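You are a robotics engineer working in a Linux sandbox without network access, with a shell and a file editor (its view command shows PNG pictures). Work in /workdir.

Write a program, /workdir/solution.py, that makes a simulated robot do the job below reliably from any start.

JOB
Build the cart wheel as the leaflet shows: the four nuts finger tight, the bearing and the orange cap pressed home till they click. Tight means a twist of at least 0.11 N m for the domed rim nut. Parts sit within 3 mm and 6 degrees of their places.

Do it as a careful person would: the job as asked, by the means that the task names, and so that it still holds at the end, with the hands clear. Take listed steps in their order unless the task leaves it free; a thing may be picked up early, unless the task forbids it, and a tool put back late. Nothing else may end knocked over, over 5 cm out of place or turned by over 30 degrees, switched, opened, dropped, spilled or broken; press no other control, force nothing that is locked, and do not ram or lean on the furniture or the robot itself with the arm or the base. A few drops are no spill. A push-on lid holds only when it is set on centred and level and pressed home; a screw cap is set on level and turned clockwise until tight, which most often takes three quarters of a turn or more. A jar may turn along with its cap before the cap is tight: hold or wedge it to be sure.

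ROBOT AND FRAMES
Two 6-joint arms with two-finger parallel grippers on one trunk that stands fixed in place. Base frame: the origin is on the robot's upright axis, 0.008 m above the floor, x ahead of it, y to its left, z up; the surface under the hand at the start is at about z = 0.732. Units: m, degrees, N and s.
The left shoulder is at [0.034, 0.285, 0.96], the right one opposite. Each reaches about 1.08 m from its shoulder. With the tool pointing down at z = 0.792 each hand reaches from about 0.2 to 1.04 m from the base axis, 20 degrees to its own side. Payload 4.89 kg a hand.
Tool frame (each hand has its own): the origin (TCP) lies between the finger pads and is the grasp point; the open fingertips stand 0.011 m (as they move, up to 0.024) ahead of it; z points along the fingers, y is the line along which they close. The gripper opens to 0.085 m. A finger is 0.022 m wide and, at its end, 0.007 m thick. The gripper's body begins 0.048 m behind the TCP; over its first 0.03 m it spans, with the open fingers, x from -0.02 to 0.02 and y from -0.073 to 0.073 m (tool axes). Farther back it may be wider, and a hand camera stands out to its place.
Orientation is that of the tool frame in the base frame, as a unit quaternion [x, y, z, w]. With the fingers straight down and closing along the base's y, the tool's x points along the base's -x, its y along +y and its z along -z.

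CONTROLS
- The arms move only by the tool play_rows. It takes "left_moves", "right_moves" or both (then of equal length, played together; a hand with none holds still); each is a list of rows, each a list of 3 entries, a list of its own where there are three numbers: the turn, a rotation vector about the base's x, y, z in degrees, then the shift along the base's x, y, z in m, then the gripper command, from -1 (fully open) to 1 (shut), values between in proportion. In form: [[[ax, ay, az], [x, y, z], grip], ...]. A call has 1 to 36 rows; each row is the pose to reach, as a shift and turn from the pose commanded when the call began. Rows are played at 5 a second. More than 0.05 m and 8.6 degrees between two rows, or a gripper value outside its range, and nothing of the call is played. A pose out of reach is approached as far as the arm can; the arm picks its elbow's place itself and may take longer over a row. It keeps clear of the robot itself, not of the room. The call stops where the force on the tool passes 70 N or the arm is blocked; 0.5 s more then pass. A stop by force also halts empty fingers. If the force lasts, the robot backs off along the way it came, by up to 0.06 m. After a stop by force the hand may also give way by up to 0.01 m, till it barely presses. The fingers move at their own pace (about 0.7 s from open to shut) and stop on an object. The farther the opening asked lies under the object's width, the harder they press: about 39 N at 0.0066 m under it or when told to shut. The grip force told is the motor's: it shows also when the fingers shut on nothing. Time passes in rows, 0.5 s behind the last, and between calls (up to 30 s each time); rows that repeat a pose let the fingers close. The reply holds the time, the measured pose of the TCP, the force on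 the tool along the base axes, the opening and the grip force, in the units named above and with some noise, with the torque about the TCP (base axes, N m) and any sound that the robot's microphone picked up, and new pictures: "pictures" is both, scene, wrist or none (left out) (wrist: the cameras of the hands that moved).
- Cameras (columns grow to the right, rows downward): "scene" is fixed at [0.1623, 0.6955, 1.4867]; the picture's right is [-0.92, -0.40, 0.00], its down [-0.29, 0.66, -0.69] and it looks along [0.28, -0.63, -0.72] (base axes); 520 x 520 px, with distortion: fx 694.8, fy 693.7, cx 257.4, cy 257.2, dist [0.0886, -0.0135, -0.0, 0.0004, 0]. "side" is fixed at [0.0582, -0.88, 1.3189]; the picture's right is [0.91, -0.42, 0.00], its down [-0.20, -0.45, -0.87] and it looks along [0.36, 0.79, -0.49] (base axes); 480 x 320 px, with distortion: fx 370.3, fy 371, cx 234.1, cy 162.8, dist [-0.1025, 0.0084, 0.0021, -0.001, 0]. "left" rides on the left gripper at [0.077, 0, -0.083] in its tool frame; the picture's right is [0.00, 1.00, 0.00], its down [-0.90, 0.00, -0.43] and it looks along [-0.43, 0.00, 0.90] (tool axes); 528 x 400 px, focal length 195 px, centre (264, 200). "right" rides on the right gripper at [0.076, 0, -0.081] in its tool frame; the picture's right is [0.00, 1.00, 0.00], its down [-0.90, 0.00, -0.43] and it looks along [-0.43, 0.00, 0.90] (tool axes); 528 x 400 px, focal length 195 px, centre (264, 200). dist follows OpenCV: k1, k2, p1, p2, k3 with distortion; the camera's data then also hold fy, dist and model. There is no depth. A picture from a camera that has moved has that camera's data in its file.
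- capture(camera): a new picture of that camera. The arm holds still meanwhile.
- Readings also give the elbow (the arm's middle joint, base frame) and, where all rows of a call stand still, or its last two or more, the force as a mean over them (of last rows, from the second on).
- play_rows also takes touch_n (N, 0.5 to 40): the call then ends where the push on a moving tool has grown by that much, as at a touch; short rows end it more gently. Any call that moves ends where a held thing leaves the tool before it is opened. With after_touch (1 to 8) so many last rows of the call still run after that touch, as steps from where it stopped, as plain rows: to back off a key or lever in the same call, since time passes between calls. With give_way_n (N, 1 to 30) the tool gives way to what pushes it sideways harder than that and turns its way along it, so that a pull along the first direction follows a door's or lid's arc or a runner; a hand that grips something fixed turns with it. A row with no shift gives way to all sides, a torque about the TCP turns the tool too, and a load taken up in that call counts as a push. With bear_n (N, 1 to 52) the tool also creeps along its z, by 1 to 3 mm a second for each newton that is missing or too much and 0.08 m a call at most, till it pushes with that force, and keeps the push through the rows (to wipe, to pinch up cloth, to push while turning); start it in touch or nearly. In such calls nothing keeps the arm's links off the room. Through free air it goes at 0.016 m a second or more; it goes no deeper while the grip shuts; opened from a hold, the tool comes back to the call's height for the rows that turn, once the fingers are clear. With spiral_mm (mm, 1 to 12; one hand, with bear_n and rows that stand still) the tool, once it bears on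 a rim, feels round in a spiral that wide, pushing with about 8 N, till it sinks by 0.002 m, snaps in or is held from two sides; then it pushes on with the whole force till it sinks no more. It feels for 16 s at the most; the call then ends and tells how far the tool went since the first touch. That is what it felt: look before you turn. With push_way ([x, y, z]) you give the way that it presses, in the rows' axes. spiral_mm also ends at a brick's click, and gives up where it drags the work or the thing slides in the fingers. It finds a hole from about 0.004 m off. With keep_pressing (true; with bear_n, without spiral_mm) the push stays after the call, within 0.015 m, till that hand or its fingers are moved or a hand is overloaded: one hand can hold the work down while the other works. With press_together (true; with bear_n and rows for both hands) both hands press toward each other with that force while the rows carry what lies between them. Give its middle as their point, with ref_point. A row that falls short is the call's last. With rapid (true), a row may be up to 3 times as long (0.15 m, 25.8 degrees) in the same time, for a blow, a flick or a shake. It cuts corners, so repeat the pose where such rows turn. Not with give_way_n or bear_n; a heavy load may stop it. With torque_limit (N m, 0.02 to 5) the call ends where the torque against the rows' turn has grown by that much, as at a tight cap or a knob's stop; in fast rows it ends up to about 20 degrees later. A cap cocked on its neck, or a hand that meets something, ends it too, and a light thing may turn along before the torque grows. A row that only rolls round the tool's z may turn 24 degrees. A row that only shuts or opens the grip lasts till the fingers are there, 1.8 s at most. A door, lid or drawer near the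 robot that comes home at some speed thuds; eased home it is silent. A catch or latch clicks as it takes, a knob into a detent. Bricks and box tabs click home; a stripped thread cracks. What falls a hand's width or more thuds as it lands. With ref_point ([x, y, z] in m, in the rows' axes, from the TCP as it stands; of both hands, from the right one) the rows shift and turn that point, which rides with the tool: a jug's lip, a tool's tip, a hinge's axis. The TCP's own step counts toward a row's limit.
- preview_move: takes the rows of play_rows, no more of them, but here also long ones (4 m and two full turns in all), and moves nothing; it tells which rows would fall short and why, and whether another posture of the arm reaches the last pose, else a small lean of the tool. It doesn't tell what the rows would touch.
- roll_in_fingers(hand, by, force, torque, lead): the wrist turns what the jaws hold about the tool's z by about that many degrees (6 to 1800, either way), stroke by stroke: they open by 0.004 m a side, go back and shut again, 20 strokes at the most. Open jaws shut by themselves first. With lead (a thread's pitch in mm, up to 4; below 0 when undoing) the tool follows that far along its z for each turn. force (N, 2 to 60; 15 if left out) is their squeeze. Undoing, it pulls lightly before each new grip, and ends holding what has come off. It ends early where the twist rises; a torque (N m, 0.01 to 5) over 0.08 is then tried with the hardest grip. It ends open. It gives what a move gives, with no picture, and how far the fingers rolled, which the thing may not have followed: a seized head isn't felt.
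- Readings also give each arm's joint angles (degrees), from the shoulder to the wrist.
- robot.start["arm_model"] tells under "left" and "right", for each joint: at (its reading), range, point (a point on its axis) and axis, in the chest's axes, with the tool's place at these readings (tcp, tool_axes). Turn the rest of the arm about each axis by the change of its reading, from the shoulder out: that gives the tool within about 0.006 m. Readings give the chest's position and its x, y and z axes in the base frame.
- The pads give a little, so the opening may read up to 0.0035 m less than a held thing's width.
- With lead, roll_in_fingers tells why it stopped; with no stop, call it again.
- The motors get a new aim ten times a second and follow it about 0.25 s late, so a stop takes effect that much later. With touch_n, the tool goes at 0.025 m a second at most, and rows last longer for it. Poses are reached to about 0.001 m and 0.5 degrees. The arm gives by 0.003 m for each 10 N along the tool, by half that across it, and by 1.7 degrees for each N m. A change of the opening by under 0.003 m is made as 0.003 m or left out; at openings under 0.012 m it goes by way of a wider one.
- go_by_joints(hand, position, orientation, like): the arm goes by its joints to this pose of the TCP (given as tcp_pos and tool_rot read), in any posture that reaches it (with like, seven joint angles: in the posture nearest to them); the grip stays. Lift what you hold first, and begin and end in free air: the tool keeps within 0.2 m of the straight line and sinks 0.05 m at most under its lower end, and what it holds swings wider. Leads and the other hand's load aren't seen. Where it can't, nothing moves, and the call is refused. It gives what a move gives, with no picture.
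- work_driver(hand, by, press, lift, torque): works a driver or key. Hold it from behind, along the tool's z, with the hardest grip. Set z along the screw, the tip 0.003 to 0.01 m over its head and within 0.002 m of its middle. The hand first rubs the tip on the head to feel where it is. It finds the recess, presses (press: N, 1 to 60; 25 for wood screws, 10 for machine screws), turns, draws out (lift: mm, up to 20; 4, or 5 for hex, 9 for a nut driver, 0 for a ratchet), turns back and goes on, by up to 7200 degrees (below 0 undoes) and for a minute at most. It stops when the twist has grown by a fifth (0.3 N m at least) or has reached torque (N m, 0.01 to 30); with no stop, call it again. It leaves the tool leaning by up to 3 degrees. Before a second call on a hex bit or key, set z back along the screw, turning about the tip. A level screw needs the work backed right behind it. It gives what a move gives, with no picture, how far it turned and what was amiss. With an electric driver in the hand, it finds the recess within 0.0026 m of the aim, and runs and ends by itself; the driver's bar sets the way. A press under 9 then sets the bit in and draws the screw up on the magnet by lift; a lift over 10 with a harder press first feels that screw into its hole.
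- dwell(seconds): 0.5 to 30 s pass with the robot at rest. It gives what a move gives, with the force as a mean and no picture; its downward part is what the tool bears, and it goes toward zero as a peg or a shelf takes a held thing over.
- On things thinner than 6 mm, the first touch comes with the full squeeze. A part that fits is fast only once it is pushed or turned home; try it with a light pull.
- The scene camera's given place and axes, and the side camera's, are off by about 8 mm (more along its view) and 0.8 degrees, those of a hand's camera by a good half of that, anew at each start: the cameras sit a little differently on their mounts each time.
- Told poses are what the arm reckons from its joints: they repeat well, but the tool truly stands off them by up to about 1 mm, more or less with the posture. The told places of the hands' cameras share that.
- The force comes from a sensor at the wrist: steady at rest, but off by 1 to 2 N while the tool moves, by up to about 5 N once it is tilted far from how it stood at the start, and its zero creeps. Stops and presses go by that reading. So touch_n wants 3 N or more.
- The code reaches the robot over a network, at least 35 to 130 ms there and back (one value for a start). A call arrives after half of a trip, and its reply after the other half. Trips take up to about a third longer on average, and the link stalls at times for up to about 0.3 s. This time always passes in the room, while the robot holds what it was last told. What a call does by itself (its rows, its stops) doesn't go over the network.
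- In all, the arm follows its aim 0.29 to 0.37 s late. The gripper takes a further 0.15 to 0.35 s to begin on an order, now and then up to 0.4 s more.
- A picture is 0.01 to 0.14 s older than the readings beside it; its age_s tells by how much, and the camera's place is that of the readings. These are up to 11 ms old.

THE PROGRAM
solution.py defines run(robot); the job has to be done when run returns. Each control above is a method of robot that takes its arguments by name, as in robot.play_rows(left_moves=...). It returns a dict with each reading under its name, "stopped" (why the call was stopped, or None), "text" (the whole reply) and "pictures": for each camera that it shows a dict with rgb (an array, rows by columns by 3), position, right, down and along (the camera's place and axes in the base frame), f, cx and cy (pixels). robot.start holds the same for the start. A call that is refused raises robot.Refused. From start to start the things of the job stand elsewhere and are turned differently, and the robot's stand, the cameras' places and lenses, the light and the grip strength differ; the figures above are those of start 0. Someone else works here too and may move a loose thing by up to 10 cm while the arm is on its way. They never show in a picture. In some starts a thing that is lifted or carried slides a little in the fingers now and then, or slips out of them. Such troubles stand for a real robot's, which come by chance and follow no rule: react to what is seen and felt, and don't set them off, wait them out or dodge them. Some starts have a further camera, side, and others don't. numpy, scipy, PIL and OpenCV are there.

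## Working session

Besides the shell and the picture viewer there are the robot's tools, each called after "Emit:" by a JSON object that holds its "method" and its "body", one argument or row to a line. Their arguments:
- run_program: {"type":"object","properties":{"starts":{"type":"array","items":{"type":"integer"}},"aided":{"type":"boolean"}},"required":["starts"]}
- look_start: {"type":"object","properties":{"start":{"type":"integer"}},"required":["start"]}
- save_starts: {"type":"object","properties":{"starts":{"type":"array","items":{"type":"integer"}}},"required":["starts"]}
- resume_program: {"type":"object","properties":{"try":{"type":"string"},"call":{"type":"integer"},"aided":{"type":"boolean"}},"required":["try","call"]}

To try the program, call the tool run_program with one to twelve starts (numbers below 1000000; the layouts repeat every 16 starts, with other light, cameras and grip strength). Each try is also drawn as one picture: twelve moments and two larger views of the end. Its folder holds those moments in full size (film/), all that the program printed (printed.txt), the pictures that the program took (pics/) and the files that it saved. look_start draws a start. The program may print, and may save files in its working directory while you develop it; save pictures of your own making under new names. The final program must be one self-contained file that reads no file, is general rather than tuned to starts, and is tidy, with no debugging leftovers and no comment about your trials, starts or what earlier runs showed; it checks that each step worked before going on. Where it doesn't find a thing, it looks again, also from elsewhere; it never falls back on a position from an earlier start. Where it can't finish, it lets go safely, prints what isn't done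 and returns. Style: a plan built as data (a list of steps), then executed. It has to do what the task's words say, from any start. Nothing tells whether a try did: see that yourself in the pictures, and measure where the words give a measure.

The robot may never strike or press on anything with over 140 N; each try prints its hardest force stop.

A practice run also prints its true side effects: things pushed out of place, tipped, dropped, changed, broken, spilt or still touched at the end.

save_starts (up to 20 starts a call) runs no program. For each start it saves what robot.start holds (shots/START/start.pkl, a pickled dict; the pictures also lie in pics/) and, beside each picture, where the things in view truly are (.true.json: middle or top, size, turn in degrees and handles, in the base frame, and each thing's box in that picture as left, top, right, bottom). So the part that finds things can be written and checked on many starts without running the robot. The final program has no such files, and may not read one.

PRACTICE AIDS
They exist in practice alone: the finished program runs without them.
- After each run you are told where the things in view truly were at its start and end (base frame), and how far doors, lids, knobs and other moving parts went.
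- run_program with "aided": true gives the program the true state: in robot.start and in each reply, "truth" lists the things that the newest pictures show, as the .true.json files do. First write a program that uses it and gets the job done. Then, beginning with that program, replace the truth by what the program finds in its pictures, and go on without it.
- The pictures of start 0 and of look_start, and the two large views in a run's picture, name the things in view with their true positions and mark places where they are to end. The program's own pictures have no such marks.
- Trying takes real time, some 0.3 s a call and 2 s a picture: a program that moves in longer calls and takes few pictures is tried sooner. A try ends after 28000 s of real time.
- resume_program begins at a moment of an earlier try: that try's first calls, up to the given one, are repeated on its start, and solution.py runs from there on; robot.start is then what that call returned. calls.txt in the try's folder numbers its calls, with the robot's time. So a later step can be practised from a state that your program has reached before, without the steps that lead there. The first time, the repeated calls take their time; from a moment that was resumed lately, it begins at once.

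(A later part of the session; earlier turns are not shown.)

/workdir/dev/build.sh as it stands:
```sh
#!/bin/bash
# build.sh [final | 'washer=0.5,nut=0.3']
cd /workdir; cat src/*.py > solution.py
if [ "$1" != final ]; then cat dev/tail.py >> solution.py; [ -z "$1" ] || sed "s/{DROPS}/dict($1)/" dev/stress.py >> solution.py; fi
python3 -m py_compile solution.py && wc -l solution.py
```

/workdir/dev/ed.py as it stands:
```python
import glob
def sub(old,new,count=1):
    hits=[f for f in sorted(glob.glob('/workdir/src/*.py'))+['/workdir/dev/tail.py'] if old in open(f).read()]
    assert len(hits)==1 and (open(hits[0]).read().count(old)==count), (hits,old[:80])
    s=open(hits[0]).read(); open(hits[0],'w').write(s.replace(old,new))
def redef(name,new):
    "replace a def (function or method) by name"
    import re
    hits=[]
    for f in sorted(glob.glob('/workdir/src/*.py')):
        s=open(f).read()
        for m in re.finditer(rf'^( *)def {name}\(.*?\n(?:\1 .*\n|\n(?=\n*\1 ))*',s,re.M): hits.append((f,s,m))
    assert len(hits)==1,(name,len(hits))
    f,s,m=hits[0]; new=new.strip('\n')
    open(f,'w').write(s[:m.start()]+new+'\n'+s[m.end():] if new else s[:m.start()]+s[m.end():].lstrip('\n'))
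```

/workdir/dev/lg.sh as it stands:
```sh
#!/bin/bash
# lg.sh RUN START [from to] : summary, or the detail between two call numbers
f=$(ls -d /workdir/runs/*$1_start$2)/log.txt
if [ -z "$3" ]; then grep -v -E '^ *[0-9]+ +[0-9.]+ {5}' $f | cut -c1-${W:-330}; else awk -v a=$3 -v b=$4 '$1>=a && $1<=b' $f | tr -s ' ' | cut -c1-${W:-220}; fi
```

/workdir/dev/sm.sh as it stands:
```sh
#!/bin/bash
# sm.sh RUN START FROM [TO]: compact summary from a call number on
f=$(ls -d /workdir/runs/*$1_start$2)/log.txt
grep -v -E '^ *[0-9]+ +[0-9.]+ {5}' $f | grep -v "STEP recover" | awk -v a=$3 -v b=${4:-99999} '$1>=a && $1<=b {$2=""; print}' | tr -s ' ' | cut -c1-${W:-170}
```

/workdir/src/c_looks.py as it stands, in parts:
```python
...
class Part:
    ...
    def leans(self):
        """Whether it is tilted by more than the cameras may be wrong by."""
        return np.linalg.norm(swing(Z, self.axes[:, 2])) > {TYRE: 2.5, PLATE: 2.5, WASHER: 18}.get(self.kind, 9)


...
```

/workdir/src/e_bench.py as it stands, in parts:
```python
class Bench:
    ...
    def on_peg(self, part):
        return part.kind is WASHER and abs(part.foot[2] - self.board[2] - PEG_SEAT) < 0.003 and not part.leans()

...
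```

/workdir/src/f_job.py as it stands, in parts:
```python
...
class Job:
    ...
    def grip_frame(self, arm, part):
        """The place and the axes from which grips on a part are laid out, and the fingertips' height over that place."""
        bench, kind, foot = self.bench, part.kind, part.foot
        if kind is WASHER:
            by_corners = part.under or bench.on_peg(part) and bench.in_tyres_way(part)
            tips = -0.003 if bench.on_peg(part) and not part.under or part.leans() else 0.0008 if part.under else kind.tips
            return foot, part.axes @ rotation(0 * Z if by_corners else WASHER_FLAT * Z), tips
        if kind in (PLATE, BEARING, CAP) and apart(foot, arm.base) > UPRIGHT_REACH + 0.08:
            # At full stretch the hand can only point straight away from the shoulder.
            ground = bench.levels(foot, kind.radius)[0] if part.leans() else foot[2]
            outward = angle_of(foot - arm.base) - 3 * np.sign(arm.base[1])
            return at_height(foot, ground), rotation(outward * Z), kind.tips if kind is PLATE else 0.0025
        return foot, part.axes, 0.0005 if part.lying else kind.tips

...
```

```bash
cd /workdir && cat src/d_arm.py src/e_bench.py
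```

```text
class Trouble(Exception):
    """Something did not work out; the step may be tried again."""


class Unreachable(Trouble):
    """The hand has no room or reach for a move."""


FULL_OPENING, PAD_HALF = 0.085, 0.011
GIVE = 0.00045  # m for each N along the tool
ARM_LENGTH, WRIST_ASIDE, WRIST_LENGTH, TOOL_LENGTH = 0.818, 0.134, 0.1, 0.242
UPRIGHT_REACH = 0.92
CAMERA = np.array([0.076, 0.0, -0.082])


def fingertip(opening):
    """How far the fingertips stand ahead of the TCP."""
    return np.sqrt(0.0575 ** 2 - (opening / 2 - 0.0055) ** 2) - 0.033


@functools.lru_cache(None)
def hand_points(opening, shut_to=None):
    """Points on the outside of the hand (tool frame), with the room its fingers sweep as they shut."""
    half, inner = opening / 2, (shut_to or opening) / 2
    end = fingertip(2 * inner)
    fingers = [(-PAD_HALF, PAD_HALF, inner, half + 0.007 + 0.22 * back, end - back, 0.004) for back in (0, 0.006, 0.012, 0.018)]
    body = [(-0.014, 0.014, half, half + 0.018, end - 0.035, 0.008), (-0.02, 0.02, half, half + 0.031, end - 0.052, 0.015),
            (-0.02, 0.02, 0, 0.063 + 0.12 * opening, -0.05, 0.015), (-0.04, 0.1, 0, 0.036, -0.074, 0.015),
            (-0.054, -0.04, 0, 0.025, -0.088, 0.015), (-0.06, 0.06, 0.06, 0.06, -0.2, 0.015)]
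    return np.array([(x, side * y, z) for x0, x1, y0, y1, z, gap in fingers + body for side in (-1, 1)
                     for x in np.linspace(x0, x1, int((x1 - x0) / gap) + 2)
                     for y in np.linspace(y0, y1, int((y1 - y0) / gap) + 2)])


class Arm:
    """One arm, moved through poses that are given in the base frame as (place, axes)."""

    def __init__(self, robot, side):
        self.robot, self.side = robot, side
        self.base = np.add(robot.start["arm_model"][side]["point"][0], robot.start["chest position"])
        self.mount, self.offset, self.wood, self.load = np.zeros(6), np.zeros(3), None, None
        self.read(robot.start)
        self.aim, self.opening, self.lost_at = (self.place, self.axes), min(self.width, FULL_OPENING), self.place

    def read(self, reply):
        self.reply = reply
        self.place, self.force, self.torque = (
            np.array(reply[f"{self.side}_{name}"]) for name in ("tcp_pos", "wrist_force", "wrist_torque"))
        self.width = reply[f"{self.side}_grip_width"]
        self.axes = Rotation.from_quat(reply[f"{self.side}_tool_rot"]).as_matrix()

    def facing(self, place, axes=DOWN):
        """Heading of the arm's plane with the tool at this pose."""
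        wrist = place - TOOL_LENGTH * axes[:, 2]
        offset = np.degrees(np.arcsin(min(1, WRIST_ASIDE / apart(wrist, self.base))))
        return angle_of(wrist - self.base) + np.sign(self.base[1]) * offset

    def may_reach(self, place, axes):
        """Whether a pose is within the arm's length and the wrist's range."""
        across = heading(self.facing(place, axes) + 90)
        span = place - TOOL_LENGTH * axes[:, 2] - WRIST_LENGTH * unit(np.cross(axes[:, 2], across)) - self.base
        return np.linalg.norm(np.cross(span, across)) < ARM_LENGTH and abs(self.lean_and_roll(place, axes)[1]) < 170

    def lean_and_roll(self, place, axes):
        """The tool's lean from straight down, and its roll from the middle of the wrist's range."""
        lean = swing(-Z, axes[:, 2])
        return lean, wrap(angle_of(-rotation(-lean) @ axes[:, 0]) - self.facing(place, axes))

    def roll(self):
        return self.lean_and_roll(*self.aim)[1]

    def line(self, start, end, step, turn):
        """Poses from start to end that keep the wrist's roll inside its range."""
        (lean0, roll0), (lean1, roll1) = self.lean_and_roll(*start), self.lean_and_roll(*end)
        yaw0, yaw1 = roll0 + self.facing(*start), roll1 + self.facing(*end)
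        count = int(max(np.linalg.norm(end[0] - start[0]) / step,
                        (np.linalg.norm(lean1 - lean0) + abs(yaw1 - yaw0)) / turn)) + 1
        return [(start[0] + k * (end[0] - start[0]),
                 rotation(lean0 + k * (lean1 - lean0)) @ rotation((yaw0 + k * (yaw1 - yaw0)) * Z) @ DOWN)
                for k in np.arange(1, count + 1) / count]

    def rows(self, poses):
        grip = float(np.clip(1 - 2 * self.opening / FULL_OPENING, -1, 1))
        rows, last = [], np.zeros(3)
        for place, axes in poses:
            turn = rotvec(axes @ self.aim[1].T)
            last = min(turn, turn - 360 * unit(turn), key=lambda turn: np.linalg.norm(turn - last))
            rows.append([last.tolist(), (place - self.aim[0]).tolist(), grip])
        return {f"{self.side}_moves": rows}

    def reaches(self, poses):
        way = [pose for start, end in zip([self.aim] + poses, poses) for pose in self.line(start, end, 0.06, 12)]
        way = way[::-(len(way) // 36 + 1)][::-1]
        try:
            return "every row is in reach" in self.robot.preview_move(**self.rows(way))["text"]
        except self.robot.Refused:
            return False

    def call(self, control, **arguments):
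        try:
            self.read(control(**arguments))
        except self.robot.Refused as refusal:
            raise Trouble(f"a move was refused: {refusal}")

    def play(self, poses, **options):
        """Go through the poses; tells whether the touch or twist that was asked for stopped the hand."""
        while poses:
            batch, poses = poses[:36], poses[36:]
            self.call(self.robot.play_rows, **self.rows(batch), **options)
            stopped = self.reply["stopped"]
            pushed_to = self.place if stopped else self.place - GIVE * self.force[2] * Z, self.axes
            short = "out of reach" in self.reply["text"] or np.linalg.norm(pushed_to[0] - batch[-1][0]) > 0.012
            self.aim = pushed_to if stopped or short or "bear_n" in options else batch[-1]
            if self.load and not self.holds(self.load):
                self.lost_at = batch[max(0, self.reached(batch) - 2)][0]
                raise Trouble(f"the {self.load.part.kind.name} slipped out of the fingers")
            if stopped and "left the tool" in stopped:
                poses = self.resumed(batch) + poses
            elif stopped and options.keys() & {"touch_n", "torque_limit", "bear_n"}:
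                return True
            elif stopped or short and "bear_n" not in options:
                raise Trouble(stopped or f"the {self.side} hand fell short of its aim")
        return False

    def reached(self, poses):
        """At which of the poses a move has ended."""
        return int(np.argmin([np.linalg.norm(place - self.place) + np.linalg.norm(axes - self.axes) / 10
                              for place, axes in poses]))

    def resumed(self, poses):
        """The rest of a move that was cut short because the fingers came off something they had touched."""
        rest = poses[self.reached(poses):]
        return self.line(self.aim, rest[0], 0.02, 8) + rest[1:]

    def glide(self, poses, **options):
        """Go through free air and come to rest; the next move makes up for what is then amiss."""
        self.play(poses + poses[-1:] * 3, rapid=True, **options)
        self.aim = self.place, self.axes

    def move(self, place, axes=None, step=0.02, turn=8, **options):
        return self.play(self.line(self.aim, (place, self.aim[1] if axes is None else axes), step, turn), **options)

    def rise(self, by, step=0.02):
        self.move(self.aim[0] + by * Z, step=step)

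    def lower(self, place, axes, beyond=0.004, force=4):
        """Go down to place, and slowly a little beyond, until the tool touches; tells whether it did."""
        near, poses = self.aim, []
        if near[0][2] > place[2] + 0.003:
            near = place + 0.002 * Z, axes
            poses = self.line(self.aim, near, 0.004, 4)
        return self.play(poses + self.line(near, (place - beyond * Z, axes), 0.0015, 4), touch_n=force)

    def feel_round(self, millimetres):
        self.play([self.aim] * 4, bear_n=6, spiral_mm=millimetres)

    def grip(self, opening):
        self.opening = opening
        self.play([self.aim])

    def holds(self, grasp):
        least, most = grasp.part.kind.widths
        return least < self.width < most and self.opening < max(least, self.width - 0.0012)

    def let_go(self, opening):
        self.load = None
        self.grip(opening)

    def twist(self, degrees, **options):
        """Turn the hand clockwise, following a thread down, or back at the same height."""
        count = int(abs(degrees) / 24) + 1
        feed = THREAD_PITCH * max(0, degrees) / 360 * Z
        return self.play([(self.aim[0] - k * feed, rotation(-k * degrees * Z) @ self.aim[1])
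                          for k in np.arange(1, count + 1) / count], rapid=True, **options)

    def unscrew(self):
        self.call(self.robot.roll_in_fingers, hand=self.side, by=-1800, force=40, torque=1, lead=-1000 * THREAD_PITCH)
        self.aim = self.place, self.axes

    def shot(self):
        """The hand camera's picture from the last move."""
        return Shot(self.reply["pictures"][self.side], self.mount, self.wood)


class Bench:
    """What is known of the board, the wheel on it and the loose parts around it."""

    def __init__(self, centre):
        self.centre, self.stud_turn = centre, 45.0
        self.board, self.board_axes = centre, np.eye(3)
        self.loose, self.pegs, self.fitted, self.on_studs = [], [], [], [[] for _ in range(4)]

    def align(self, shots, about):
        """Take the board's turn from its edges; it is near one of the given turns."""
        turns = np.add.outer(about, np.arange(-1.2, 1.25, 0.1)).ravel()
        turn = max(turns, key=lambda turn: agreement(shots, lambda _: board_outline(self.board, turn)))
        self.board_axes = rotation(turn * Z)

    def on_board(self, x, y, z=0.0):
        return self.board + self.board_axes @ [x, y, z]

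    def in_board(self, points):
        return (points - self.board) @ self.board_axes

    def stud(self, index):
        return self.centre + STUD_CIRCLE * heading(self.stud_turn + 90 * index)

    def levels(self, point, within):
        """Heights of the surfaces that reach to within this distance of a point, the highest first."""
        beyond_board = (abs(self.in_board(point)[:2]) - BOARD_HALF).max()
        beyond_wheel = apart(point, self.centre) - (TYRE.radius if TYRE in self.fitted else DRUM_RADIUS)
        beyond_plate = apart(point, self.centre) - PLATE.radius if PLATE in self.fitted else np.inf
        beyond_hub = apart(point, self.centre) - COLLAR_RADIUS if PLATE in self.fitted else np.inf
        edges = np.inf, beyond_hub, beyond_plate, beyond_wheel, beyond_board, -np.inf
        heights = HUB_TOP, PLATE_TOP, TYRE_TOP, 0, -BOARD_THICKNESS
        return [self.board[2] + height for height, inner, outer in zip(heights, edges, edges[1:])
                if inner > -within and outer < within]

    def looks_on(self, level):
        """The looks of the parts that may be loose on a level; on the face plate, steel shows by its glints."""
        on_plate = PLATE in self.fitted and abs(level - self.board[2] - PLATE_TOP) < 0.001
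        return [look for look in LOOKS if (on_plate or look.cue != "glints")
                and not all(look.kind in self.fitted + kinds for kinds in self.on_studs)]

    def in_peg_row(self, point, within):
        x, y, _ = self.in_board(point)
        return abs(x - PEG_ROW) < within and abs(y) < PEG_ROW_HALF

    def on_peg(self, part):
        return part.kind is WASHER and abs(part.foot[2] - self.board[2] - PEG_SEAT) < 0.003 and not part.leans()

    def in_tyres_way(self, part):
        """Whether the tyre would cover a small part or wall it in."""
        reach = TYRE.radius + (0.018 if part.kind is WASHER else 0.04)
        return part.kind not in OUTLINES and apart(part.foot, self.centre) < reach

    def may_hold(self, part):
        """Whether a loose part can be at this place: not on the leaflet, in a bigger part or on its seat."""
        x, y, _ = self.in_board(part.foot)
        on_leaflet = x > 0.2 and abs(y) < 0.35 and part.kind in (CAP, BEARING)
        hidden = any(apart(part.foot, big.foot) < big.kind.radius + 0.003 for big in self.loose if big.kind is PLATE)
        seats = [(self.stud(k), 0.008) for k in range(4)]
        if part.kind not in (BEARING, CAP):
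            seats.append((self.centre, 0.03))
        seated = any(apart(part.foot, seat) < radius for seat, radius in seats)
        return x > -0.3 and not (on_leaflet or hidden or seated or self.in_wheel(part))

    def in_wheel(self, part):
        low = part.foot[2] < self.centre[2] + 0.04
        return part.kind is not TYRE and low and apart(part.foot, self.centre) < PLATE.radius

    def stances(self, kind, near):
        """How a big part may rest about here, as (lean, feet): flat, or with one side up on the wheel."""
        feet = grid(at_height(near, self.board[2]), (0.2, 0.2, 0), 0.004)
        yield np.zeros(3), feet
        feet = feet[apart(feet, self.centre) < TYRE.radius + PLATE.radius]
        for bearing, lean, level in itertools.product(range(0, 360, 30), (0, 10, 20, 30), (0, DRUM_TOP, HUB_TOP)):
            sector = feet[abs(wrap(angle_of((feet - self.centre).T) - bearing)) < 18]
            if len(sector) and (lean or level):
                yield lean * heading(bearing + 90), sector + (level + kind.radius * np.sin(np.radians(lean))) * Z

    def obstacles(self, but=None):
        """Rounded blocks in the board's frame: x, y, half length, half width, rounding, top."""
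        blocks = [(0, 0, 2, 2, 0, -BOARD_THICKNESS - 0.001), (0, 0, *BOARD_HALF, 0, -0.001)]
        blocks += [(0.6, 0, 0.41 - 0.015 * k, 0.35, 0, 0.04 * (k + 1)) for k in range(7)]
        posts = [(self.centre, PLATE.radius, PLATE_TOP - 0.001 if PLATE in self.fitted else 0.004),
                 (self.centre, TYRE.radius if TYRE in self.fitted else DRUM_RADIUS, TYRE_TOP - 0.001),
                 (self.centre, COLLAR_RADIUS, HUB_TOP + 0.006), *[(peg, 0.007, 0.017) for peg in self.pegs]]
        for k, kinds in enumerate(self.on_studs):
            posts.append((self.stud(k), 0.0075, 0.078) if NUT in kinds else (self.stud(k), 0.004, STUD_TOP))
            posts += [(self.stud(k), WASHER.radius, PLATE_TOP + 0.001)] * (WASHER in kinds)
        posts = [post for post in posts if but is None or apart(post[0], but.foot) > 0.004]
        for part in self.loose:
            if part is not but:
                points = part.points() - part.foot
                posts.append((part.foot, apart(points, 0).max(), points[:, 2].max()))
        for foot, radius, height in posts:
            x, y, z = self.in_board(foot)
            blocks.append((x, y, 0, 0, radius, z + height))
        return np.array(blocks)

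    def gaps(self, points, blocks):
        """For each point and block: how far the point is beside it, and how far under its top."""
        local = self.in_board(points)[:, None]
        beside = np.linalg.norm(np.maximum(abs(local[..., :2] - blocks[:, :2]) - blocks[:, 2:4], 0), axis=2)
        return beside - blocks[:, 4], blocks[:, 5] - local[..., 2]

    def room(self, points, blocks):
        """The least level gap between the points and whatever stands higher than they."""
        beside, under = self.gaps(points, blocks)
        return beside[under > 0].min(initial=1.0)

    def safe_height(self, body, place, axes, blocks):
        """The lowest height of the TCP at which the body keeps well clear of all."""
        beside, under = self.gaps(place + body @ axes.T, blocks)
        return place[2] + under[beside < 0.025].max() + 0.014
```

```bash
cd /workdir/dev && python3 - <<'E'
from ed import *
sub('''            tips = -0.003 if bench.on_peg(part) and not part.under or part.leans() else 0.0008 if part.under else kind.tips
''','''            tips = -0.003 if bench.on_peg(part) or part.leans() else 0.0008 if part.under else kind.tips
''')
E
./build.sh; cat stress.py
```

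```text
1699 solution.py

# stress: drop things on purpose
_rng = np.random.default_rng(int(time.time() * 1e3) % 100000)
_plain = _Robot.play_rows
_DROP = {DROPS}
def _dropping(s, **k):
    side = "left" if "left_moves" in k else "right"; arm = getattr(_S["job"], side); rows = k[side + "_moves"]
    name = arm.load.part.kind.name.split()[-1] if arm.load else None
    if name and k.get("rapid") and len(rows) > 6 and _S["job"].setbacks < 1 and _rng.random() < _DROP.get(name, 0):
        over = [i for i, r in enumerate(rows[:-4]) if apart(arm.aim[0] + r[1], _S["job"].bench.centre) < _DROP.get("within", 9) and np.linalg.norm(np.subtract(r[1], rows[i - 1][1])[:2]) > 0.002]
        if not over: return _plain(s, **k)
        i = int(_rng.choice(over)); g = 1 - 2 * min(0.085, arm.width + 0.008) / 0.085
        cut = rows[:i] + [[a, b, g] for a, b, _ in (rows[i:i + 1] * 4 if 'within' in _DROP else rows[i:i + 4])]
        s.r.play_rows(**{side + "_moves": cut}, rapid=True); _S["n"] += 1
        r = _plain(s, **{side + "_moves": [[[0, 0, 0], [0, 0, 0], rows[0][2]]]})
        _say("  DROP", name, i, "of", len(rows))
        return dict(r, stopped="the held thing left the tool")
    return _plain(s, **k)
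_Robot.play_rows = _dropping
_carry = carry_out
TRIES = 6
def carry_out(job, action, *arguments):
    ok = _carry(job, action, *arguments)
    if not ok:
        _say("FAILED", action.__name__); _S["failed"] = _S.get("failed", 0) + 1
    return ok or _S["failed"] < 3 and PLATE in job.bench.fitted
```

Emit:
{"method": "run_program", "body": {
  "starts": [2070,155,156,157],
  "aided": true
}}

```text
start 2070: the program ran to its end; ended at 1911 s after 892 calls; force stops 0; side effects: none; picture: runs/047_start2070/film.png
truly, at the start (base frame, m): flat-free tyre middle [0.594, 0.293, 0.769], turned 78.0 degrees; rim face plate middle [1.028, -0.131, 0.75], turned -54.0 degrees; bearing spacer tube middle [0.88, -0.253, 0.764], turned 133.0 degrees; rim washer middle [0.619, 0.046, 0.753], turned -51.0 degrees; rim washer middle [0.658, -0.002, 0.753], turned -51.0 degrees; rim washer middle [0.697, -0.05, 0.753], turned -51.0 degrees; rim washer middle [0.736, -0.098, 0.753], turned -51.0 degrees; wheel bearing middle [1.071, -0.371, 0.738], turned -117.0 degrees; hub dust cap middle [1.129, -0.23, 0.747], turned -67.0 degrees; domed rim nut middle [0.6, -0.003, 0.738], turned -113.0 degrees; domed rim nut middle [0.921, -0.268, 0.75], turned 84.0 degrees; domed rim nut middle [0.792, -0.24, 0.738], turned -133.0 degrees; domed rim nut middle [0.913, -0.317, 0.75], turned -102.0 degrees; wheel rim middle [0.784, 0.045, 0.781], turned -51.0 degrees
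truly, at the end (base frame, m): flat-free tyre middle [0.784, 0.045, 0.772], turned -39.0 degrees; rim face plate middle [0.785, 0.045, 0.806], turned -51.0 degrees; bearing spacer tube middle [0.784, 0.046, 0.786], turned 171.0 degrees; rim washer middle [0.78, -0.009, 0.803], turned 23.0 degrees; rim washer middle [0.731, 0.05, 0.803], turned -88.0 degrees; rim washer middle [0.79, 0.099, 0.803], turned -35.0 degrees; rim washer middle [0.838, 0.04, 0.803], turned -111.0 degrees; wheel bearing middle [0.784, 0.045, 0.815], turned -162.0 degrees; hub dust cap middle [0.786, 0.05, 0.827], turned 7.0 degrees; domed rim nut middle [0.779, -0.009, 0.813], turned 51.0 degrees; domed rim nut middle [0.731, 0.05, 0.813], turned -6.0 degrees; domed rim nut middle [0.79, 0.099, 0.813], turned 56.0 degrees; domed rim nut middle [0.838, 0.04, 0.813], turned 51.0 degrees
Not done: press on the cap; take the hands clear
158:tyre is not down on rim; 727:right hand fell short of its aim; 729:right hand fell short of its aim; 737:right hand finds no way to grip ca; 789:cap does not go into its seat; 813:cap does not go into its seat; 837:cap does not go into its seat; 861:cap does not go into its seat; 885:cap does not go into its seat;

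start 155: the program ran to its end; ended at 1598 s after 1061 calls; force stops 0; side effects: none; picture: runs/047_start155/film.png
truly, at the start (base frame, m): flat-free tyre middle [0.395, 0.259, 0.769], turned -1.0 degrees; rim face plate middle [0.553, -0.278, 0.75], turned -64.0 degrees; bearing spacer tube middle [0.342, -0.391, 0.764], turned -157.0 degrees; rim washer middle [0.33, 0.052, 0.753], turned -84.0 degrees; rim washer middle [0.336, -0.01, 0.753], turned -84.0 degrees; rim washer middle [0.342, -0.071, 0.753], turned -84.0 degrees; rim washer middle [0.348, -0.133, 0.753], turned -84.0 degrees; wheel bearing middle [0.653, -0.493, 0.737], turned -131.0 degrees; hub dust cap middle [0.496, -0.493, 0.737], turned -82.0 degrees; domed rim nut middle [0.393, -0.178, 0.749], turned 173.0 degrees; domed rim nut middle [0.596, -0.432, 0.749], turned -176.0 degrees; domed rim nut middle [0.338, -0.172, 0.749], turned 28.0 degrees; domed rim nut middle [0.419, -0.341, 0.749], turned -69.0 degrees; wheel rim middle [0.468, -0.04, 0.781], turned -84.0 degrees; cart wheel kit board middle [0.468, -0.04, 0.747], turned -84.0 degrees; cart wheel leaflet middle [0.802, -0.041, 0.864], turned -72.0 degrees
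truly, at the end (base frame, m): flat-free tyre middle [0.468, -0.04, 0.772], turned -77.0 degrees; rim face plate middle [0.468, -0.04, 0.806], turned -84.0 degrees; bearing spacer tube middle [0.468, -0.04, 0.786], turned -133.0 degrees; rim washer middle [0.434, -0.082, 0.803], turned -25.0 degrees; rim washer middle [0.427, -0.005, 0.803], turned -92.0 degrees; rim washer middle [0.502, 0.001, 0.803], turned -137.0 degrees; rim washer middle [0.509, -0.075, 0.803], turned -160.0 degrees; wheel bearing middle [0.468, -0.04, 0.814], turned -115.0 degrees; hub dust cap middle [0.468, -0.04, 0.82], turned -98.0 degrees; domed rim nut middle [0.433, -0.082, 0.812], turned -5.0 degrees; domed rim nut middle [0.426, -0.006, 0.812], turned 2.0 degrees; domed rim nut middle [0.502, 0.002, 0.812], turned -35.0 degrees; domed rim nut middle [0.509, -0.074, 0.812], turned -3.0 degrees
The wheel is built.
708:right hand fell short of its aim;

start 156: the program ran to its end; ended at 1430 s after 743 calls; force stops 0; side effects: none; picture: runs/047_start156/film.png
truly, at the start (base frame, m): flat-free tyre middle [0.611, 0.291, 0.769], turned 68.0 degrees; rim face plate middle [0.777, -0.304, 0.75], turned -165.0 degrees; bearing spacer tube middle [0.687, -0.48, 0.752], turned -156.0 degrees; rim washer middle [0.585, 0.065, 0.753], turned -85.0 degrees; rim washer middle [0.59, 0.003, 0.753], turned -85.0 degrees; rim washer middle [0.596, -0.059, 0.753], turned -85.0 degrees; rim washer middle [0.601, -0.12, 0.753], turned -85.0 degrees; wheel bearing middle [0.771, -0.512, 0.738], turned -19.0 degrees; hub dust cap middle [0.611, -0.368, 0.749], turned -84.0 degrees; domed rim nut middle [0.567, -0.231, 0.738], turned -34.0 degrees; domed rim nut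 middle [0.907, -0.472, 0.738], turned -75.0 degrees; domed rim nut middle [0.641, -0.22, 0.75], turned -39.0 degrees; domed rim nut middle [0.612, -0.288, 0.75], turned 75.0 degrees; wheel rim middle [0.722, -0.028, 0.781], turned -85.0 degrees
truly, at the end (base frame, m): flat-free tyre middle [0.722, -0.028, 0.772], turned -11.0 degrees; rim face plate middle [0.722, -0.028, 0.806], turned -175.0 degrees; bearing spacer tube middle [0.722, -0.029, 0.786], turned -150.0 degrees; rim washer middle [0.688, -0.07, 0.803], turned -145.0 degrees; rim washer middle [0.681, 0.007, 0.803], turned -78.0 degrees; rim washer middle [0.757, 0.013, 0.803], turned -84.0 degrees; rim washer middle [0.764, -0.063, 0.803], turned -145.0 degrees; wheel bearing middle [0.722, -0.028, 0.815], turned -7.0 degrees; hub dust cap middle [0.722, -0.028, 0.82], turned -69.0 degrees; domed rim nut middle [0.763, -0.064, 0.813], turned -139.0 degrees; domed rim nut middle [0.681, 0.007, 0.813], turned -6.0 degrees; domed rim nut middle [0.757, 0.013, 0.813], turned 45.0 degrees; domed rim nut middle [0.687, -0.07, 0.813], turned -11.0 degrees
The wheel is built.
227:face plate slipped out of fingers;

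start 157: the program ran to its end; ended at 1172 s after 602 calls; force stops 0; side effects: none; picture: runs/047_start157/film.png
truly, at the start (base frame, m): flat-free tyre middle [0.51, 0.383, 0.771], turned 122.0 degrees; rim face plate middle [0.694, -0.138, 0.752], turned 99.0 degrees; bearing spacer tube middle [0.473, -0.247, 0.766], turned 159.0 degrees; rim washer middle [0.455, 0.174, 0.755], turned -83.0 degrees; rim washer middle [0.462, 0.113, 0.755], turned -83.0 degrees; rim washer middle [0.469, 0.051, 0.755], turned -83.0 degrees; rim washer middle [0.476, -0.01, 0.755], turned -83.0 degrees; wheel bearing middle [0.78, -0.304, 0.751], turned -9.0 degrees; hub dust cap middle [0.681, -0.407, 0.739], turned -40.0 degrees; domed rim nut middle [0.466, -0.288, 0.739], turned 139.0 degrees; domed rim nut middle [0.595, -0.406, 0.739], turned -53.0 degrees; domed rim nut middle [0.495, -0.066, 0.751], turned -64.0 degrees; domed rim nut middle [0.548, -0.249, 0.751], turned -102.0 degrees; wheel rim middle [0.594, 0.085, 0.783], turned -83.0 degrees; cart wheel kit board middle [0.594, 0.085, 0.749], turned -83.0 degrees; cart wheel leaflet middle [0.91, 0.062, 0.866], turned -81.0 degrees
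truly, at the end (base frame, m): flat-free tyre middle [0.594, 0.084, 0.774], turned 31.0 degrees; rim face plate middle [0.594, 0.085, 0.808], turned 96.0 degrees; bearing spacer tube middle [0.594, 0.086, 0.788], turned 159.0 degrees; rim washer middle [0.56, 0.043, 0.805], turned -24.0 degrees; rim washer middle [0.551, 0.119, 0.805], turned -122.0 degrees; rim washer middle [0.636, 0.052, 0.805], turned -145.0 degrees; wheel bearing middle [0.594, 0.085, 0.817], turned -22.0 degrees; hub dust cap middle [0.594, 0.085, 0.822], turned -25.0 degrees; domed rim nut middle [0.552, 0.119, 0.814], turned 5.0 degrees; domed rim nut middle [0.636, 0.051, 0.814], turned -1.0 degrees; domed rim nut middle [0.628, 0.127, 0.814], turned 65.0 degrees; domed rim nut middle [0.56, 0.043, 0.814], turned 3.0 degrees
The wheel is built.
```

```bash
cd /workdir && dev/sm.sh 047 2070 715 820; W=200 dev/lg.sh 047 2070 724 730;  W=200 dev/lg.sh 047 2070 770 792; W=200 dev/lg.sh 047 155 703 709
```

```text
715 feel_height 78.7
718 STEP fit_cap
718 survey
722 inspect <cap [ 96. -431. -6.] lean=16 s=0.98 err=[-0.4 1.8 10.1] dyaw=70 tilt=25>
723 choose_grasp rough=True lean=55 roll=-167 open=57
727 TROUBLE fit_cap the right hand fell short of its aim
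727 STEP fit_cap
729 TROUBLE fit_cap the right hand fell short of its aim
729 STEP fit_cap
733 inspect
733 survey <cap [ 96. -431. -6.] 0.98>
737 inspect <cap [ 84. -464. -12.] lean=0 s=0.97 err=[ 5.1 -16. 6.2] dyaw=-77 tilt=114>
737 TROUBLE fit_cap the right hand finds no way to grip the cap
737 STEP fit_cap
741 inspect
741 survey <cap [ 84. -464. -12.] 0.97>
745 inspect <cap [ 85. -464. -12.] lean=0 s=0.98 err=[ 5. -15.4 6.2] dyaw=-77 tilt=114>
751 slide
751 take False 0.0
751 survey <cap [ 42. -438. -12.] 0.98>
755 inspect <cap [ 50. -450. -12.] lean=0 s=0.97 err=[ 3.6 -0.2 5.2] dyaw=-73 tilt=144>
761 slide
761 take False 0.0
761 survey <cap [ 7. -425. -12.] 0.97>
765 inspect <cap [ 31. -449. -12.] lean=0 s=0.97 err=[1.2 0.2 1.2] dyaw=-40 tilt=180>
766 choose_grasp rough=True lean=45 roll=157 open=57
770 take True 46.4
775 survey <cap [ -90. -300. 0.] 0.00>
779 inspect <cap [ -90. -300. 0.] lean=0 s=0.96 err=[0.3 0.7 1.2] dyaw=-42 tilt=180>
780 choose_grasp rough=False lean=0 roll=87 open=57
784 take True 46.7
789 insert -2.2 of 4.0
789 TROUBLE fit_cap the cap does not go into its seat
789 STEP fit_cap
799 inspect
799 survey <cap [ -30. -210. 0.] 0.00>
803 inspect <cap [ -30. -210. 0.] lean=0 s=0.97 err=[0.4 1. 1.2] dyaw=-42 tilt=180>
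804 choose_grasp rough=False lean=0 roll=-25 open=57
808 take True 46.7
813 insert -2.2 of 4.0
813 TROUBLE fit_cap the cap does not go into its seat
813 STEP fit_cap
 724 1447.0 glide<travel r 10 [ 81.9 -424.6 53. ] F [ 1. -0. 0.] Tz=0.07 w=57.2/0 
 725 1449.8 lower<close_on r 9 [ 81.9 -424.4 24. ] F [1. 0. 0.] Tz=0.01 w=57.2/0 
 726 1452.3 grip<close_on r 1 [ 83.3 -425. 36.4] F [-2. 0. 15.] Tz=-0.04 w=21.3/46 
 727 1455.3 grip<take r 1 [ 82.7 -426.9 40.4] F [ 1. -0. 0.] Tz=0.1 w=57.2/0 
 727 1455.3 TROUBLE fit_cap the right hand fell short of its aim
 727 1455.3 STEP fit_cap
 729 1459.2 glide<travel r 14 [-34.9 -17.8 117.7] F [ 1. -1. -0.] Tz=-0.02 w=57.2/0 PIC
 729 1459.2 TROUBLE fit_cap the right hand fell short of its aim
 729 1459.2 STEP fit_cap
 770 1542.6 move<rise r 3 [ 30.4 -447.1 22.5] F [ 1. 0. -1.] Tz=-0.09 w=46.4/45 
 770 1542.6 take True 46.4
 772 1547.1 glide<travel r 17 [ -91.1 -298.5 37.6] F [ 0. 1. -0.] Tz=-0.1 w=46.4/45 held[-0.9 0.8 0.9] tilt=180 
 773 1549.2 lower<put_down r 10 [ -91.1 -298.6 25.7] F [1. 1. 1.] Tz=-0.07 w=46.4/45 held[-1.1 1. 0.8] tilt=180 the force on the tool changed by as much 
 774 1550.7 grip<let_go r 1 [ -91.1 -298.6 25.6] F [1. 0. 0.] Tz=-0.06 w=58.1/0 
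 775 1551.8 move<rise r 2 [ -91.1 -298.4 45.6] F [1. 0. 0.] Tz=-0.09 w=58.1/0 
 775 1551.8 survey <cap [ -90. -300. 0.] 0.00>
 777 1554.5 glide<travel r 8 [-146.4 -270.7 71.4] F [ 0. -0. -1.] Tz=-0.02 w=58.1/0 PIC
 778 1556.3 glide<travel r 5 [ -93.9 -254.1 71.6] F [ 0. -0. -0.] Tz=-0.03 w=58.1/0 PIC
 779 1558.2 glide<travel r 5 [-135.4 -216.8 71.5] F [ 1. -0. -0.] Tz=-0.03 w=58.1/0 PIC
 779 1558.2 inspect <cap [ -90. -300. 0.] lean=0 s=0.96 err=[0.3 0.7 1.2] dyaw=-42 tilt=180>
 780 1558.2 choose_grasp rough=False lean=0 roll=87 open=57
 781 1561.7 glide<travel r 9 [ -90.2 -300.5 47.8] F [ 1. -0. -0.] Tz=-0.04 w=58.1/0 
 782 1564.1 lower<close_on r 8 [ -90.3 -299.8 25.5] F [ 0. -0. -0.] Tz=-0.03 w=58.1/0 
 783 1566.2 grip<close_on r 1 [ -90.4 -299.8 25.7] F [ 0. -0. -0.] Tz=-0.02 w=46.7/46 
 784 1567.6 move<rise r 3 [ -90.4 -300. 34.7] F [ 1. -0. -1.] Tz=-0.04 w=46.7/45 
 784 1567.6 take True 46.7
 786 1571.5 glide<travel r 15 [ 0.2 -0.9 109.7] F [ 1. -0. -1.] Tz=-0.03 w=46.7/46 held[0.2 0.1 1.3] tilt=180 
 787 1573.1 lower<insert r 7 [ 0.3 -1. 103.8] F [1. 0. 0.] Tz=-0.04 w=46.7/46 held[0.3 0.2 1.4] tilt=180 the force on the tool changed by as much 
 788 1590.6 feel_round<insert r 4 [ 3.4 0.5 103.5] F [-2. 2. 6.] Tz=-0.04 w=46.7/46 held[ 0.1 -0.3 1.1] tilt=180 the right tool went since the first touch: [0.0014, 0.003, 0.0] 
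 789 1607.6 feel_round<insert r 4 [ 4.9 3.4 103.8] F [-2. -2. 6.] Tz=-0.04 w=46.7/45 held[ 0.5 -0.2 1.4] tilt=180 the right tool went since the first touch: [-0.0009, 0.0034, 0.0] 
 789 1607.6 insert -2.2 of 4.0
 789 1607.6 TROUBLE fit_cap the cap does not go into its seat
 789 1607.6 STEP fit_cap
 790 1609.4 move<rise r 5 [ 5.1 3.4 120.6] F [ 1. -0. -1.] Tz=-0.03 w=46.7/46 held[ 0.7 -0.1 1.2] tilt=180 
 792 1613.1 glide<travel r 13 [ -29.6 -210. 37. ] F [ 1. 0. -0.] Tz=-0.02 w=46.7/45 held[ 0.6 -0.1 1.6] tilt=180 
 703 983.9 glide<travel r 7 [-229.6 -48.3 75.6] F [-1. 0. 0.] Tz=0.03 w=22.7/0 PIC
 704 985.7 glide<travel r 5 [-180.4 -25. 76.6] F [-1. 0. -0.] Tz=0.02 w=22.7/0 PIC
 705 987.5 glide<travel r 5 [-226.1 5.6 75.5] F [-0. -0. -1.] Tz=0.03 w=22.7/0 PIC
 705 987.5 inspect <nut [-291. -21. -12.] lean=0 s=0.73 err=[-252.3 -7.2 -73. ] dyaw=5 tilt=0>
 706 987.5 choose_grasp rough=False lean=0 roll=-48 open=23
 707 991.1 glide<travel r 8 [-290.4 -20.9 44.3] F [-0. 0. 0.] Tz=0.04 w=22.7/0 
 708 993.9 lower<close_on r 13 [-290.7 -20.8 15.4] F [-1. 0. 0.] Tz=0.05 w=22.7/0 right hand out of reach, approached as f 
 708 993.9 TROUBLE fit_nut the right hand fell short of its aim
 708 993.9 STEP fit_nut 1
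 709 997.0 glide<travel r 12 [-38.1 38.5 121.9] F [-2. -0. -1.] Tz=0.03 w=0.0/41 
```

```bash
cd /workdir && dev/sm.sh 047 155 0 | grep -n "STEP\|TROUBLE" | cut -c1-60 | tr '\n' ';'; echo; W=140 dev/sm.sh 047 155 560 800 | grep -v "inspect $" | head -70
```

```text
1:0 STEP find_rim;4:25 STEP calibrate_helper;6:41 STEP find_big tyre;8:49 STEP find_big face plate;10:59 STEP find_small_parts;12:73 STEP clear_tyre_seat;34:152 STEP fit_tyre;41:176 STEP fit_plate;50:209 STEP measure_studs;52:213 STEP fit_washer 0;59:234 STEP fit_washer 1;66:255 STEP fit_washer 2;73:276 STEP fit_washer 3;80:297 STEP measure_studs;82:301 STEP fit_nut 0;93:365 STEP fit_nut 2;104:429 STEP fit_nut 1;142:708 TROUBLE fit_nut the right hand fell short of its aim;143:708 STEP fit_nut 1;155:775 STEP fit_nut 3;214:1002 STEP measure_wheel;215:1006 STEP fit_tube;221:1021 STEP fit_bearing;228:1041 STEP fit_cap;235:1059 STEP hands_clear;
643 choose_grasp rough=True lean=45 roll=-31 open=23
648 take False 22.7
648 survey <nut lying [-292. 31. -12.] 0.73> <nut [-295. -12. -12.] 0.70>
652 inspect
654 survey <nut [-291. 2. -12.] 0.70> <nut lying [-247. 24. -12.] 0.64>
658 inspect
660 survey <nut [-289. 13. -12.] 0.70>
664 inspect
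666 survey
670 inspect
672 survey <nut [-291. -47. -12.] 0.72> <nut lying [-247. -25. -12.] 0.64>
676 inspect
678 survey <nut [-289. -24. -12.] 0.72>
682 inspect
684 survey <nut [-288. -6. -12.] 0.71>
688 inspect
690 survey <nut [-256. -7. -12.] 0.65>
694 inspect <nut [-275. -18. -12.] lean=0 s=0.73 err=[-237.4 -2.5 -73. ] dyaw=5 tilt=0>
696 choose_grasp rough=False lean=0 roll=-46 open=23
701 take False 22.7
701 survey <nut [-275. -18. -12.] 0.73>
705 inspect <nut [-291. -21. -12.] lean=0 s=0.73 err=[-252.3 -7.2 -73. ] dyaw=5 tilt=0>
706 choose_grasp rough=False lean=0 roll=-48 open=23
708 TROUBLE fit_nut the right hand fell short of its aim
708 STEP fit_nut 1
710 feel_height 71.7
710 survey <nut [-291. -21. -12.] 0.73>
714 inspect <nut lying [ 89. -403. 0.] lean=0 s=0.93 err=[ 0.2 0.2 -0. ] dyaw=-90 tilt=90>
715 choose_grasp rough=False lean=0 roll=-71 open=24
720 take True 14.7
725 survey <nut [ 90. -390. 0.] 0.00>
729 inspect <nut [ 87. -394. 0.] lean=0 s=0.80 err=[-0.8 0.1 -0. ] dyaw=-60 tilt=0>
730 choose_grasp rough=False lean=0 roll=1 open=23
735 take True 12.9
739 insert 3.3 of 7.0
775 feel_height 77.7
775 STEP fit_nut 3
775 survey
779 inspect
781 survey <nut lying [-295. 56. -12.] 0.73> <nut lying [-290. 94. -12.] 0.64> <nut [-243. 86. -12.] 0.62>
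785 inspect
787 survey <nut [-251. 75. -12.] 0.64>
791 inspect
793 survey <nut [-257. 68. -12.] 0.62>
797 inspect
799 survey <nut lying [-246. -7. -12.] 0.64> <nut [-291. 54. -12.] 0.63>
```

```bash
cd /workdir && W=250 dev/sm.sh 047 155 59 152 | grep -v "inspect $" | head -12; W=140 dev/sm.sh 047 155 429 480;  W=140 dev/sm.sh 047 155 900 1002 | tail -14; cat src/b_vision.py
```

```text
59 find_big <plate [ 62. -245. 0.] lean=0 s=0.84 err=[ 0.8 0.3 -0. ] dyaw=135 tilt=0>
59 STEP find_small_parts
73 survey <tyre [-43. 304. 0.] 0.95> <plate [ 62. -245. 0.] 0.84> <cap [ -17. -453. -12.] 0.97> <nut lying [ -78. -295. 0.] 0.94> <nut lying [ 88. -404. 0.] 0.92> <nut lying [-143. -117. 0.] 0.92> <washer [-128. -20. 4.] 0.90> <nut lying [ -89. -132.
73 STEP clear_tyre_seat
77 inspect <washer [-128. -81. 9.] lean=0 s=0.97 err=[ 0.2 0. -0. ] dyaw=90 tilt=0> <nut lying [-142. -119. 0.] lean=0 s=0.96 err=[ 0.2 -0.1 -0. ] dyaw=-90 tilt=90> <nut lying [ -88. -129. 0.] lean=0 s=0.95 err=[ 0.4 1. -0. ] dyaw=-85 tilt=90>
81 inspect <washer [-128. -19. 9.] lean=0 s=0.97 err=[ 0.3 -0.3 -0. ] dyaw=90 tilt=0>
85 inspect <washer [-128. 43. 9.] lean=0 s=0.96 err=[ 0.1 0.3 -0. ] dyaw=90 tilt=0>
89 inspect <washer [-128. 105. 9.] lean=0 s=0.96 err=[ 0.4 0.2 -0. ] dyaw=90 tilt=0>
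89 survey <washer [-128. -81. 9.] 0.97> <nut lying [-142. -119. 0.] 0.96> <nut lying [ -88. -129. 0.] 0.95> <washer [-128. -19. 9.] 0.97> <washer [-128. 43. 9.] 0.96> <washer [-128. 105. 9.] 0.96>
93 inspect <washer [-128. 43. 9.] lean=0 s=0.97 err=[ 0.3 0.2 -0. ] dyaw=90 tilt=0>
94 choose_grasp rough=False lean=0 roll=-125 open=29
98 take True 22.7
429 feel_height 77.6
429 STEP fit_nut 1
429 survey
433 inspect
435 survey <nut lying [-293. -79. -12.] 0.79> <nut [-235. -54. -12.] 0.62>
439 inspect
441 survey <nut [-246. -28. -12.] 0.69> <nut lying [-299. 5. -12.] 0.69>
445 inspect
447 survey <nut [-255. -9. -12.] 0.66>
451 inspect
453 survey <nut [-263. 6. -12.] 0.66>
457 inspect <nut [-280. -7. -12.] lean=0 s=0.73 err=[-242.7 8.1 -73. ] dyaw=5 tilt=0>
459 choose_grasp rough=False lean=0 roll=-48 open=23
464 take False 22.7
464 survey <nut [-280. -7. -12.] 0.73>
468 inspect <nut lying [-292. 31. -12.] lean=0 s=0.73 err=[-258.8 44.5 -73. ] dyaw=104 tilt=0> <nut [-295. -12. -12.] lean=0 s=0.70 err=[-25
930 inspect
932 survey <nut lying [-243. 126. -12.] 0.68> <nut [-287. 106. -12.] 0.66>
936 inspect
938 survey <nut [-255. 115. -12.] 0.64>
942 inspect <nut lying [ -77. -295. 0.] lean=0 s=0.94 err=[ 1. 0.4 -0. ] dyaw=-90 tilt=90>
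943 choose_grasp rough=False lean=6 roll=33 open=24
948 take True 14.7
953 survey <nut [ -30. -270. 0.] 0.00>
957 inspect <nut [ -31. -273. 0.] lean=0 s=0.82 err=[-1.4 0.2 -0. ] dyaw=-61 tilt=0>
958 choose_grasp rough=False lean=0 roll=0 open=23
963 take True 12.9
967 insert 3.2 of 7.0
1002 feel_height 77.6
1002 STEP measure_wheel


class Shot:
    """A picture of a hand camera with the camera's corrected place."""

    FREE_ROWS = 218
    TONES = np.float32([[1 / 3, -1, 2], [1 / 3, -1, -2], [1 / 3, 2, 0]])

    def __init__(self, picture, mount, wood=None):
        self.rgb = cv2.GaussianBlur(np.float32(picture["rgb"]), (0, 0), 0.6)
        self.tone = np.log(self.rgb + 20) @ self.TONES
        self.f = picture["f"]
        self.middle = np.array([picture["cx"], picture["cy"]]) - 0.5
        self.told_eye = np.array(picture["position"], float)
        self.told_axes = rotation(rotvec(np.array([picture[k] for k in ("right", "down", "along")]).T))
        self.fields = {}
        self.wood = wood
        self.remount(mount)

    def remount(self, mount):
        self.eye = self.told_eye + self.told_axes @ mount[:3]
        self.axes = self.told_axes @ rotation(np.degrees(mount[3:]))

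    def pixel(self, points):
        q = (points - self.eye) @ self.axes
        return self.middle + self.f * q[..., :2] / np.maximum(q[..., 2:], 1e-3)

    def on_level(self, pixel, z):
        ray = self.axes @ np.append((pixel - self.middle) / self.f, 1)
        return self.eye + ray * (z - self.eye[2]) / min(ray[2], -1e-3)

    def shows(self, pixels, border=3):
        return ((pixels > border) & (pixels < [self.rgb.shape[1] - border, self.FREE_ROWS])).all(-1)

    def sample(self, image, pixels, how=cv2.INTER_LINEAR):
        return cv2.remap(image, np.float32(pixels), None, how, borderMode=cv2.BORDER_REPLICATE)

    def cue(self, name):
        """A colour map in which the bare wood is even, lit or shaded."""
        if name not in self.fields:
            r, g, b = cv2.split(self.rgb / np.float32(self.wood))
            level = (r + g + b) / 3 + 0.15
            near, around = (cv2.GaussianBlur(level, (0, 0), blur) for blur in (1.2, 12))
            light = np.log(level)
            contrast = light - np.float32(cv2.medianBlur(np.uint8(np.clip(50 * light + 100, 0, 255)), 61)) / 50 + 2
            brass = np.maximum((2 * g - r - b) / around, contrast - 0.2).clip(max=0.4)
            glints = cv2.morphologyEx(light, cv2.MORPH_GRADIENT, np.ones((3, 3))).clip(max=0.15)
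            self.fields.update(grey=(b - 0.7 * r - 0.3 * g) / near, red=(r - g) / near, light=0.5 * light,
                               brass=brass, mirror=np.maximum(brass, -contrast - 0.1).clip(max=0.35),
                               glints=3 * cv2.medianBlur(glints, 5))
        return self.fields[name]

    def across(self, points, tangents):
        """Pixels of outline points, and the directions across the outline there."""
        pixels = self.pixel(points)
        along = unit(self.pixel(points + 1e-4 * tangents) - pixels)
        return pixels, along[..., ::-1] * [1, -1]

    def edge_field(self, blur):
        """Edge directions as doubled angles, each with a strength that saturates at one."""
        if blur not in self.fields:
            gx, gy = (cv2.Sobel(self.tone, -1, *order) / 8 for order in ((1, 0), (0, 1)))
            tensor = np.stack([(gx * gx - gy * gy).sum(2), (2 * gx * gy).sum(2), (gx * gx + gy * gy).sum(2)], -1)
            strength = tensor[..., :2] / (tensor[..., 2:] + 0.04 ** 2)
            self.fields[blur] = cv2.GaussianBlur(strength, (0, 0), blur)
        return self.fields[blur]

    def support(self, outline, places, blur):
        """How well the picture's edges follow an outline shifted to each of the places."""
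        pixels, n = self.across(outline[0] + places[:, None], outline[1])
        parts = np.array_split(pixels, len(pixels) // 30000 + 1)
        edges = np.concatenate([self.sample(self.edge_field(blur), part) for part in parts])
        match = edges[..., 0] * (n[..., 0] ** 2 - n[..., 1] ** 2) + edges[..., 1] * 2 * n[..., 0] * n[..., 1]
        seen = self.shows(pixels)
        return (match * seen).sum(1) / np.maximum(seen.sum(1), 0.6 * seen.shape[1])

    def nearest_edges(self, outline, reach):
        """The strongest edge within reach pixels across the outline at each of its points."""
        pixels, normals = self.across(*outline)
        steps = np.arange(-reach - 0.5, reach + 0.6, 0.25)
        line = self.sample(self.rgb, pixels[:, None] + normals[:, None] * steps[:, None], cv2.INTER_CUBIC) @ self.TONES
        slope = np.linalg.norm(line[:, 4:] - line[:, :-4], axis=2)
        peak = np.clip(slope.argmax(1), 1, slope.shape[1] - 2)
        before, top, after = (slope[np.arange(len(peak)), peak + k] for k in (-1, 0, 1))
        good = (top >= before) & (top >= after) & (top > 4) & self.shows(pixels)
        shift = steps[peak + 2] + good * 0.125 * (before - after) / np.minimum(before - 2 * top + after, -1e-6)
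        return pixels + normals * shift[:, None], normals, good


def rings(*circles, count=48):
    """Outline (points and tangents) of level circles given as (radius, height)."""
    out = heading(np.arange(count) * 360 / count)
    return (np.concatenate([r * out + h * Z for r, h in circles]), np.tile(np.cross(Z, out), (len(circles), 1)))


def median_colour(shots, points):
    return np.median(np.vstack([shot.sample(shot.rgb, shot.pixel(points)[None])[0, shot.shows(shot.pixel(points))]
                                for shot in shots]), 0)


def best_place(shots, outline, places, blur):
    """Where the outline fits best; of several shots, two have to agree."""
    scores = np.sort([shot.support(outline, places, blur) for shot in shots], 0)[-2:]
    score = 0.7 * scores[0] + 0.3 * scores[-1]
    return places[score.argmax()], score.max()


def agreement(shots, outline_of):
    """How well the shots' edges follow an outline, on average."""
    return np.mean([shot.support(outline_of(shot), np.zeros((1, 3)), 1) for shot in shots])


def fit_outline(shots, outline_of, x, reaches=(3, 2, 1.5), prior=lambda x: []):
    """Parameters x for which outline_of(x, shot) lies on the edges of all shots."""
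    for reach in reaches:
        found = [shot.nearest_edges(outline_of(x, shot), reach) for shot in shots]
        x = fit_edges(shots, found, outline_of, x, reach / 5, prior)
    return x


def fit_edges(shots, found, outline_of, x, spread, prior):
    def misses(x):
        return np.concatenate([((shot.pixel(outline_of(x, shot)[0]) - edges) * normals).sum(1)[good]
                               for shot, (edges, normals, good) in zip(shots, found)] + [prior(x), [0]])
    return least_squares(misses, x, loss="cauchy", f_scale=spread, x_scale=0.001, max_nfev=30).x
```

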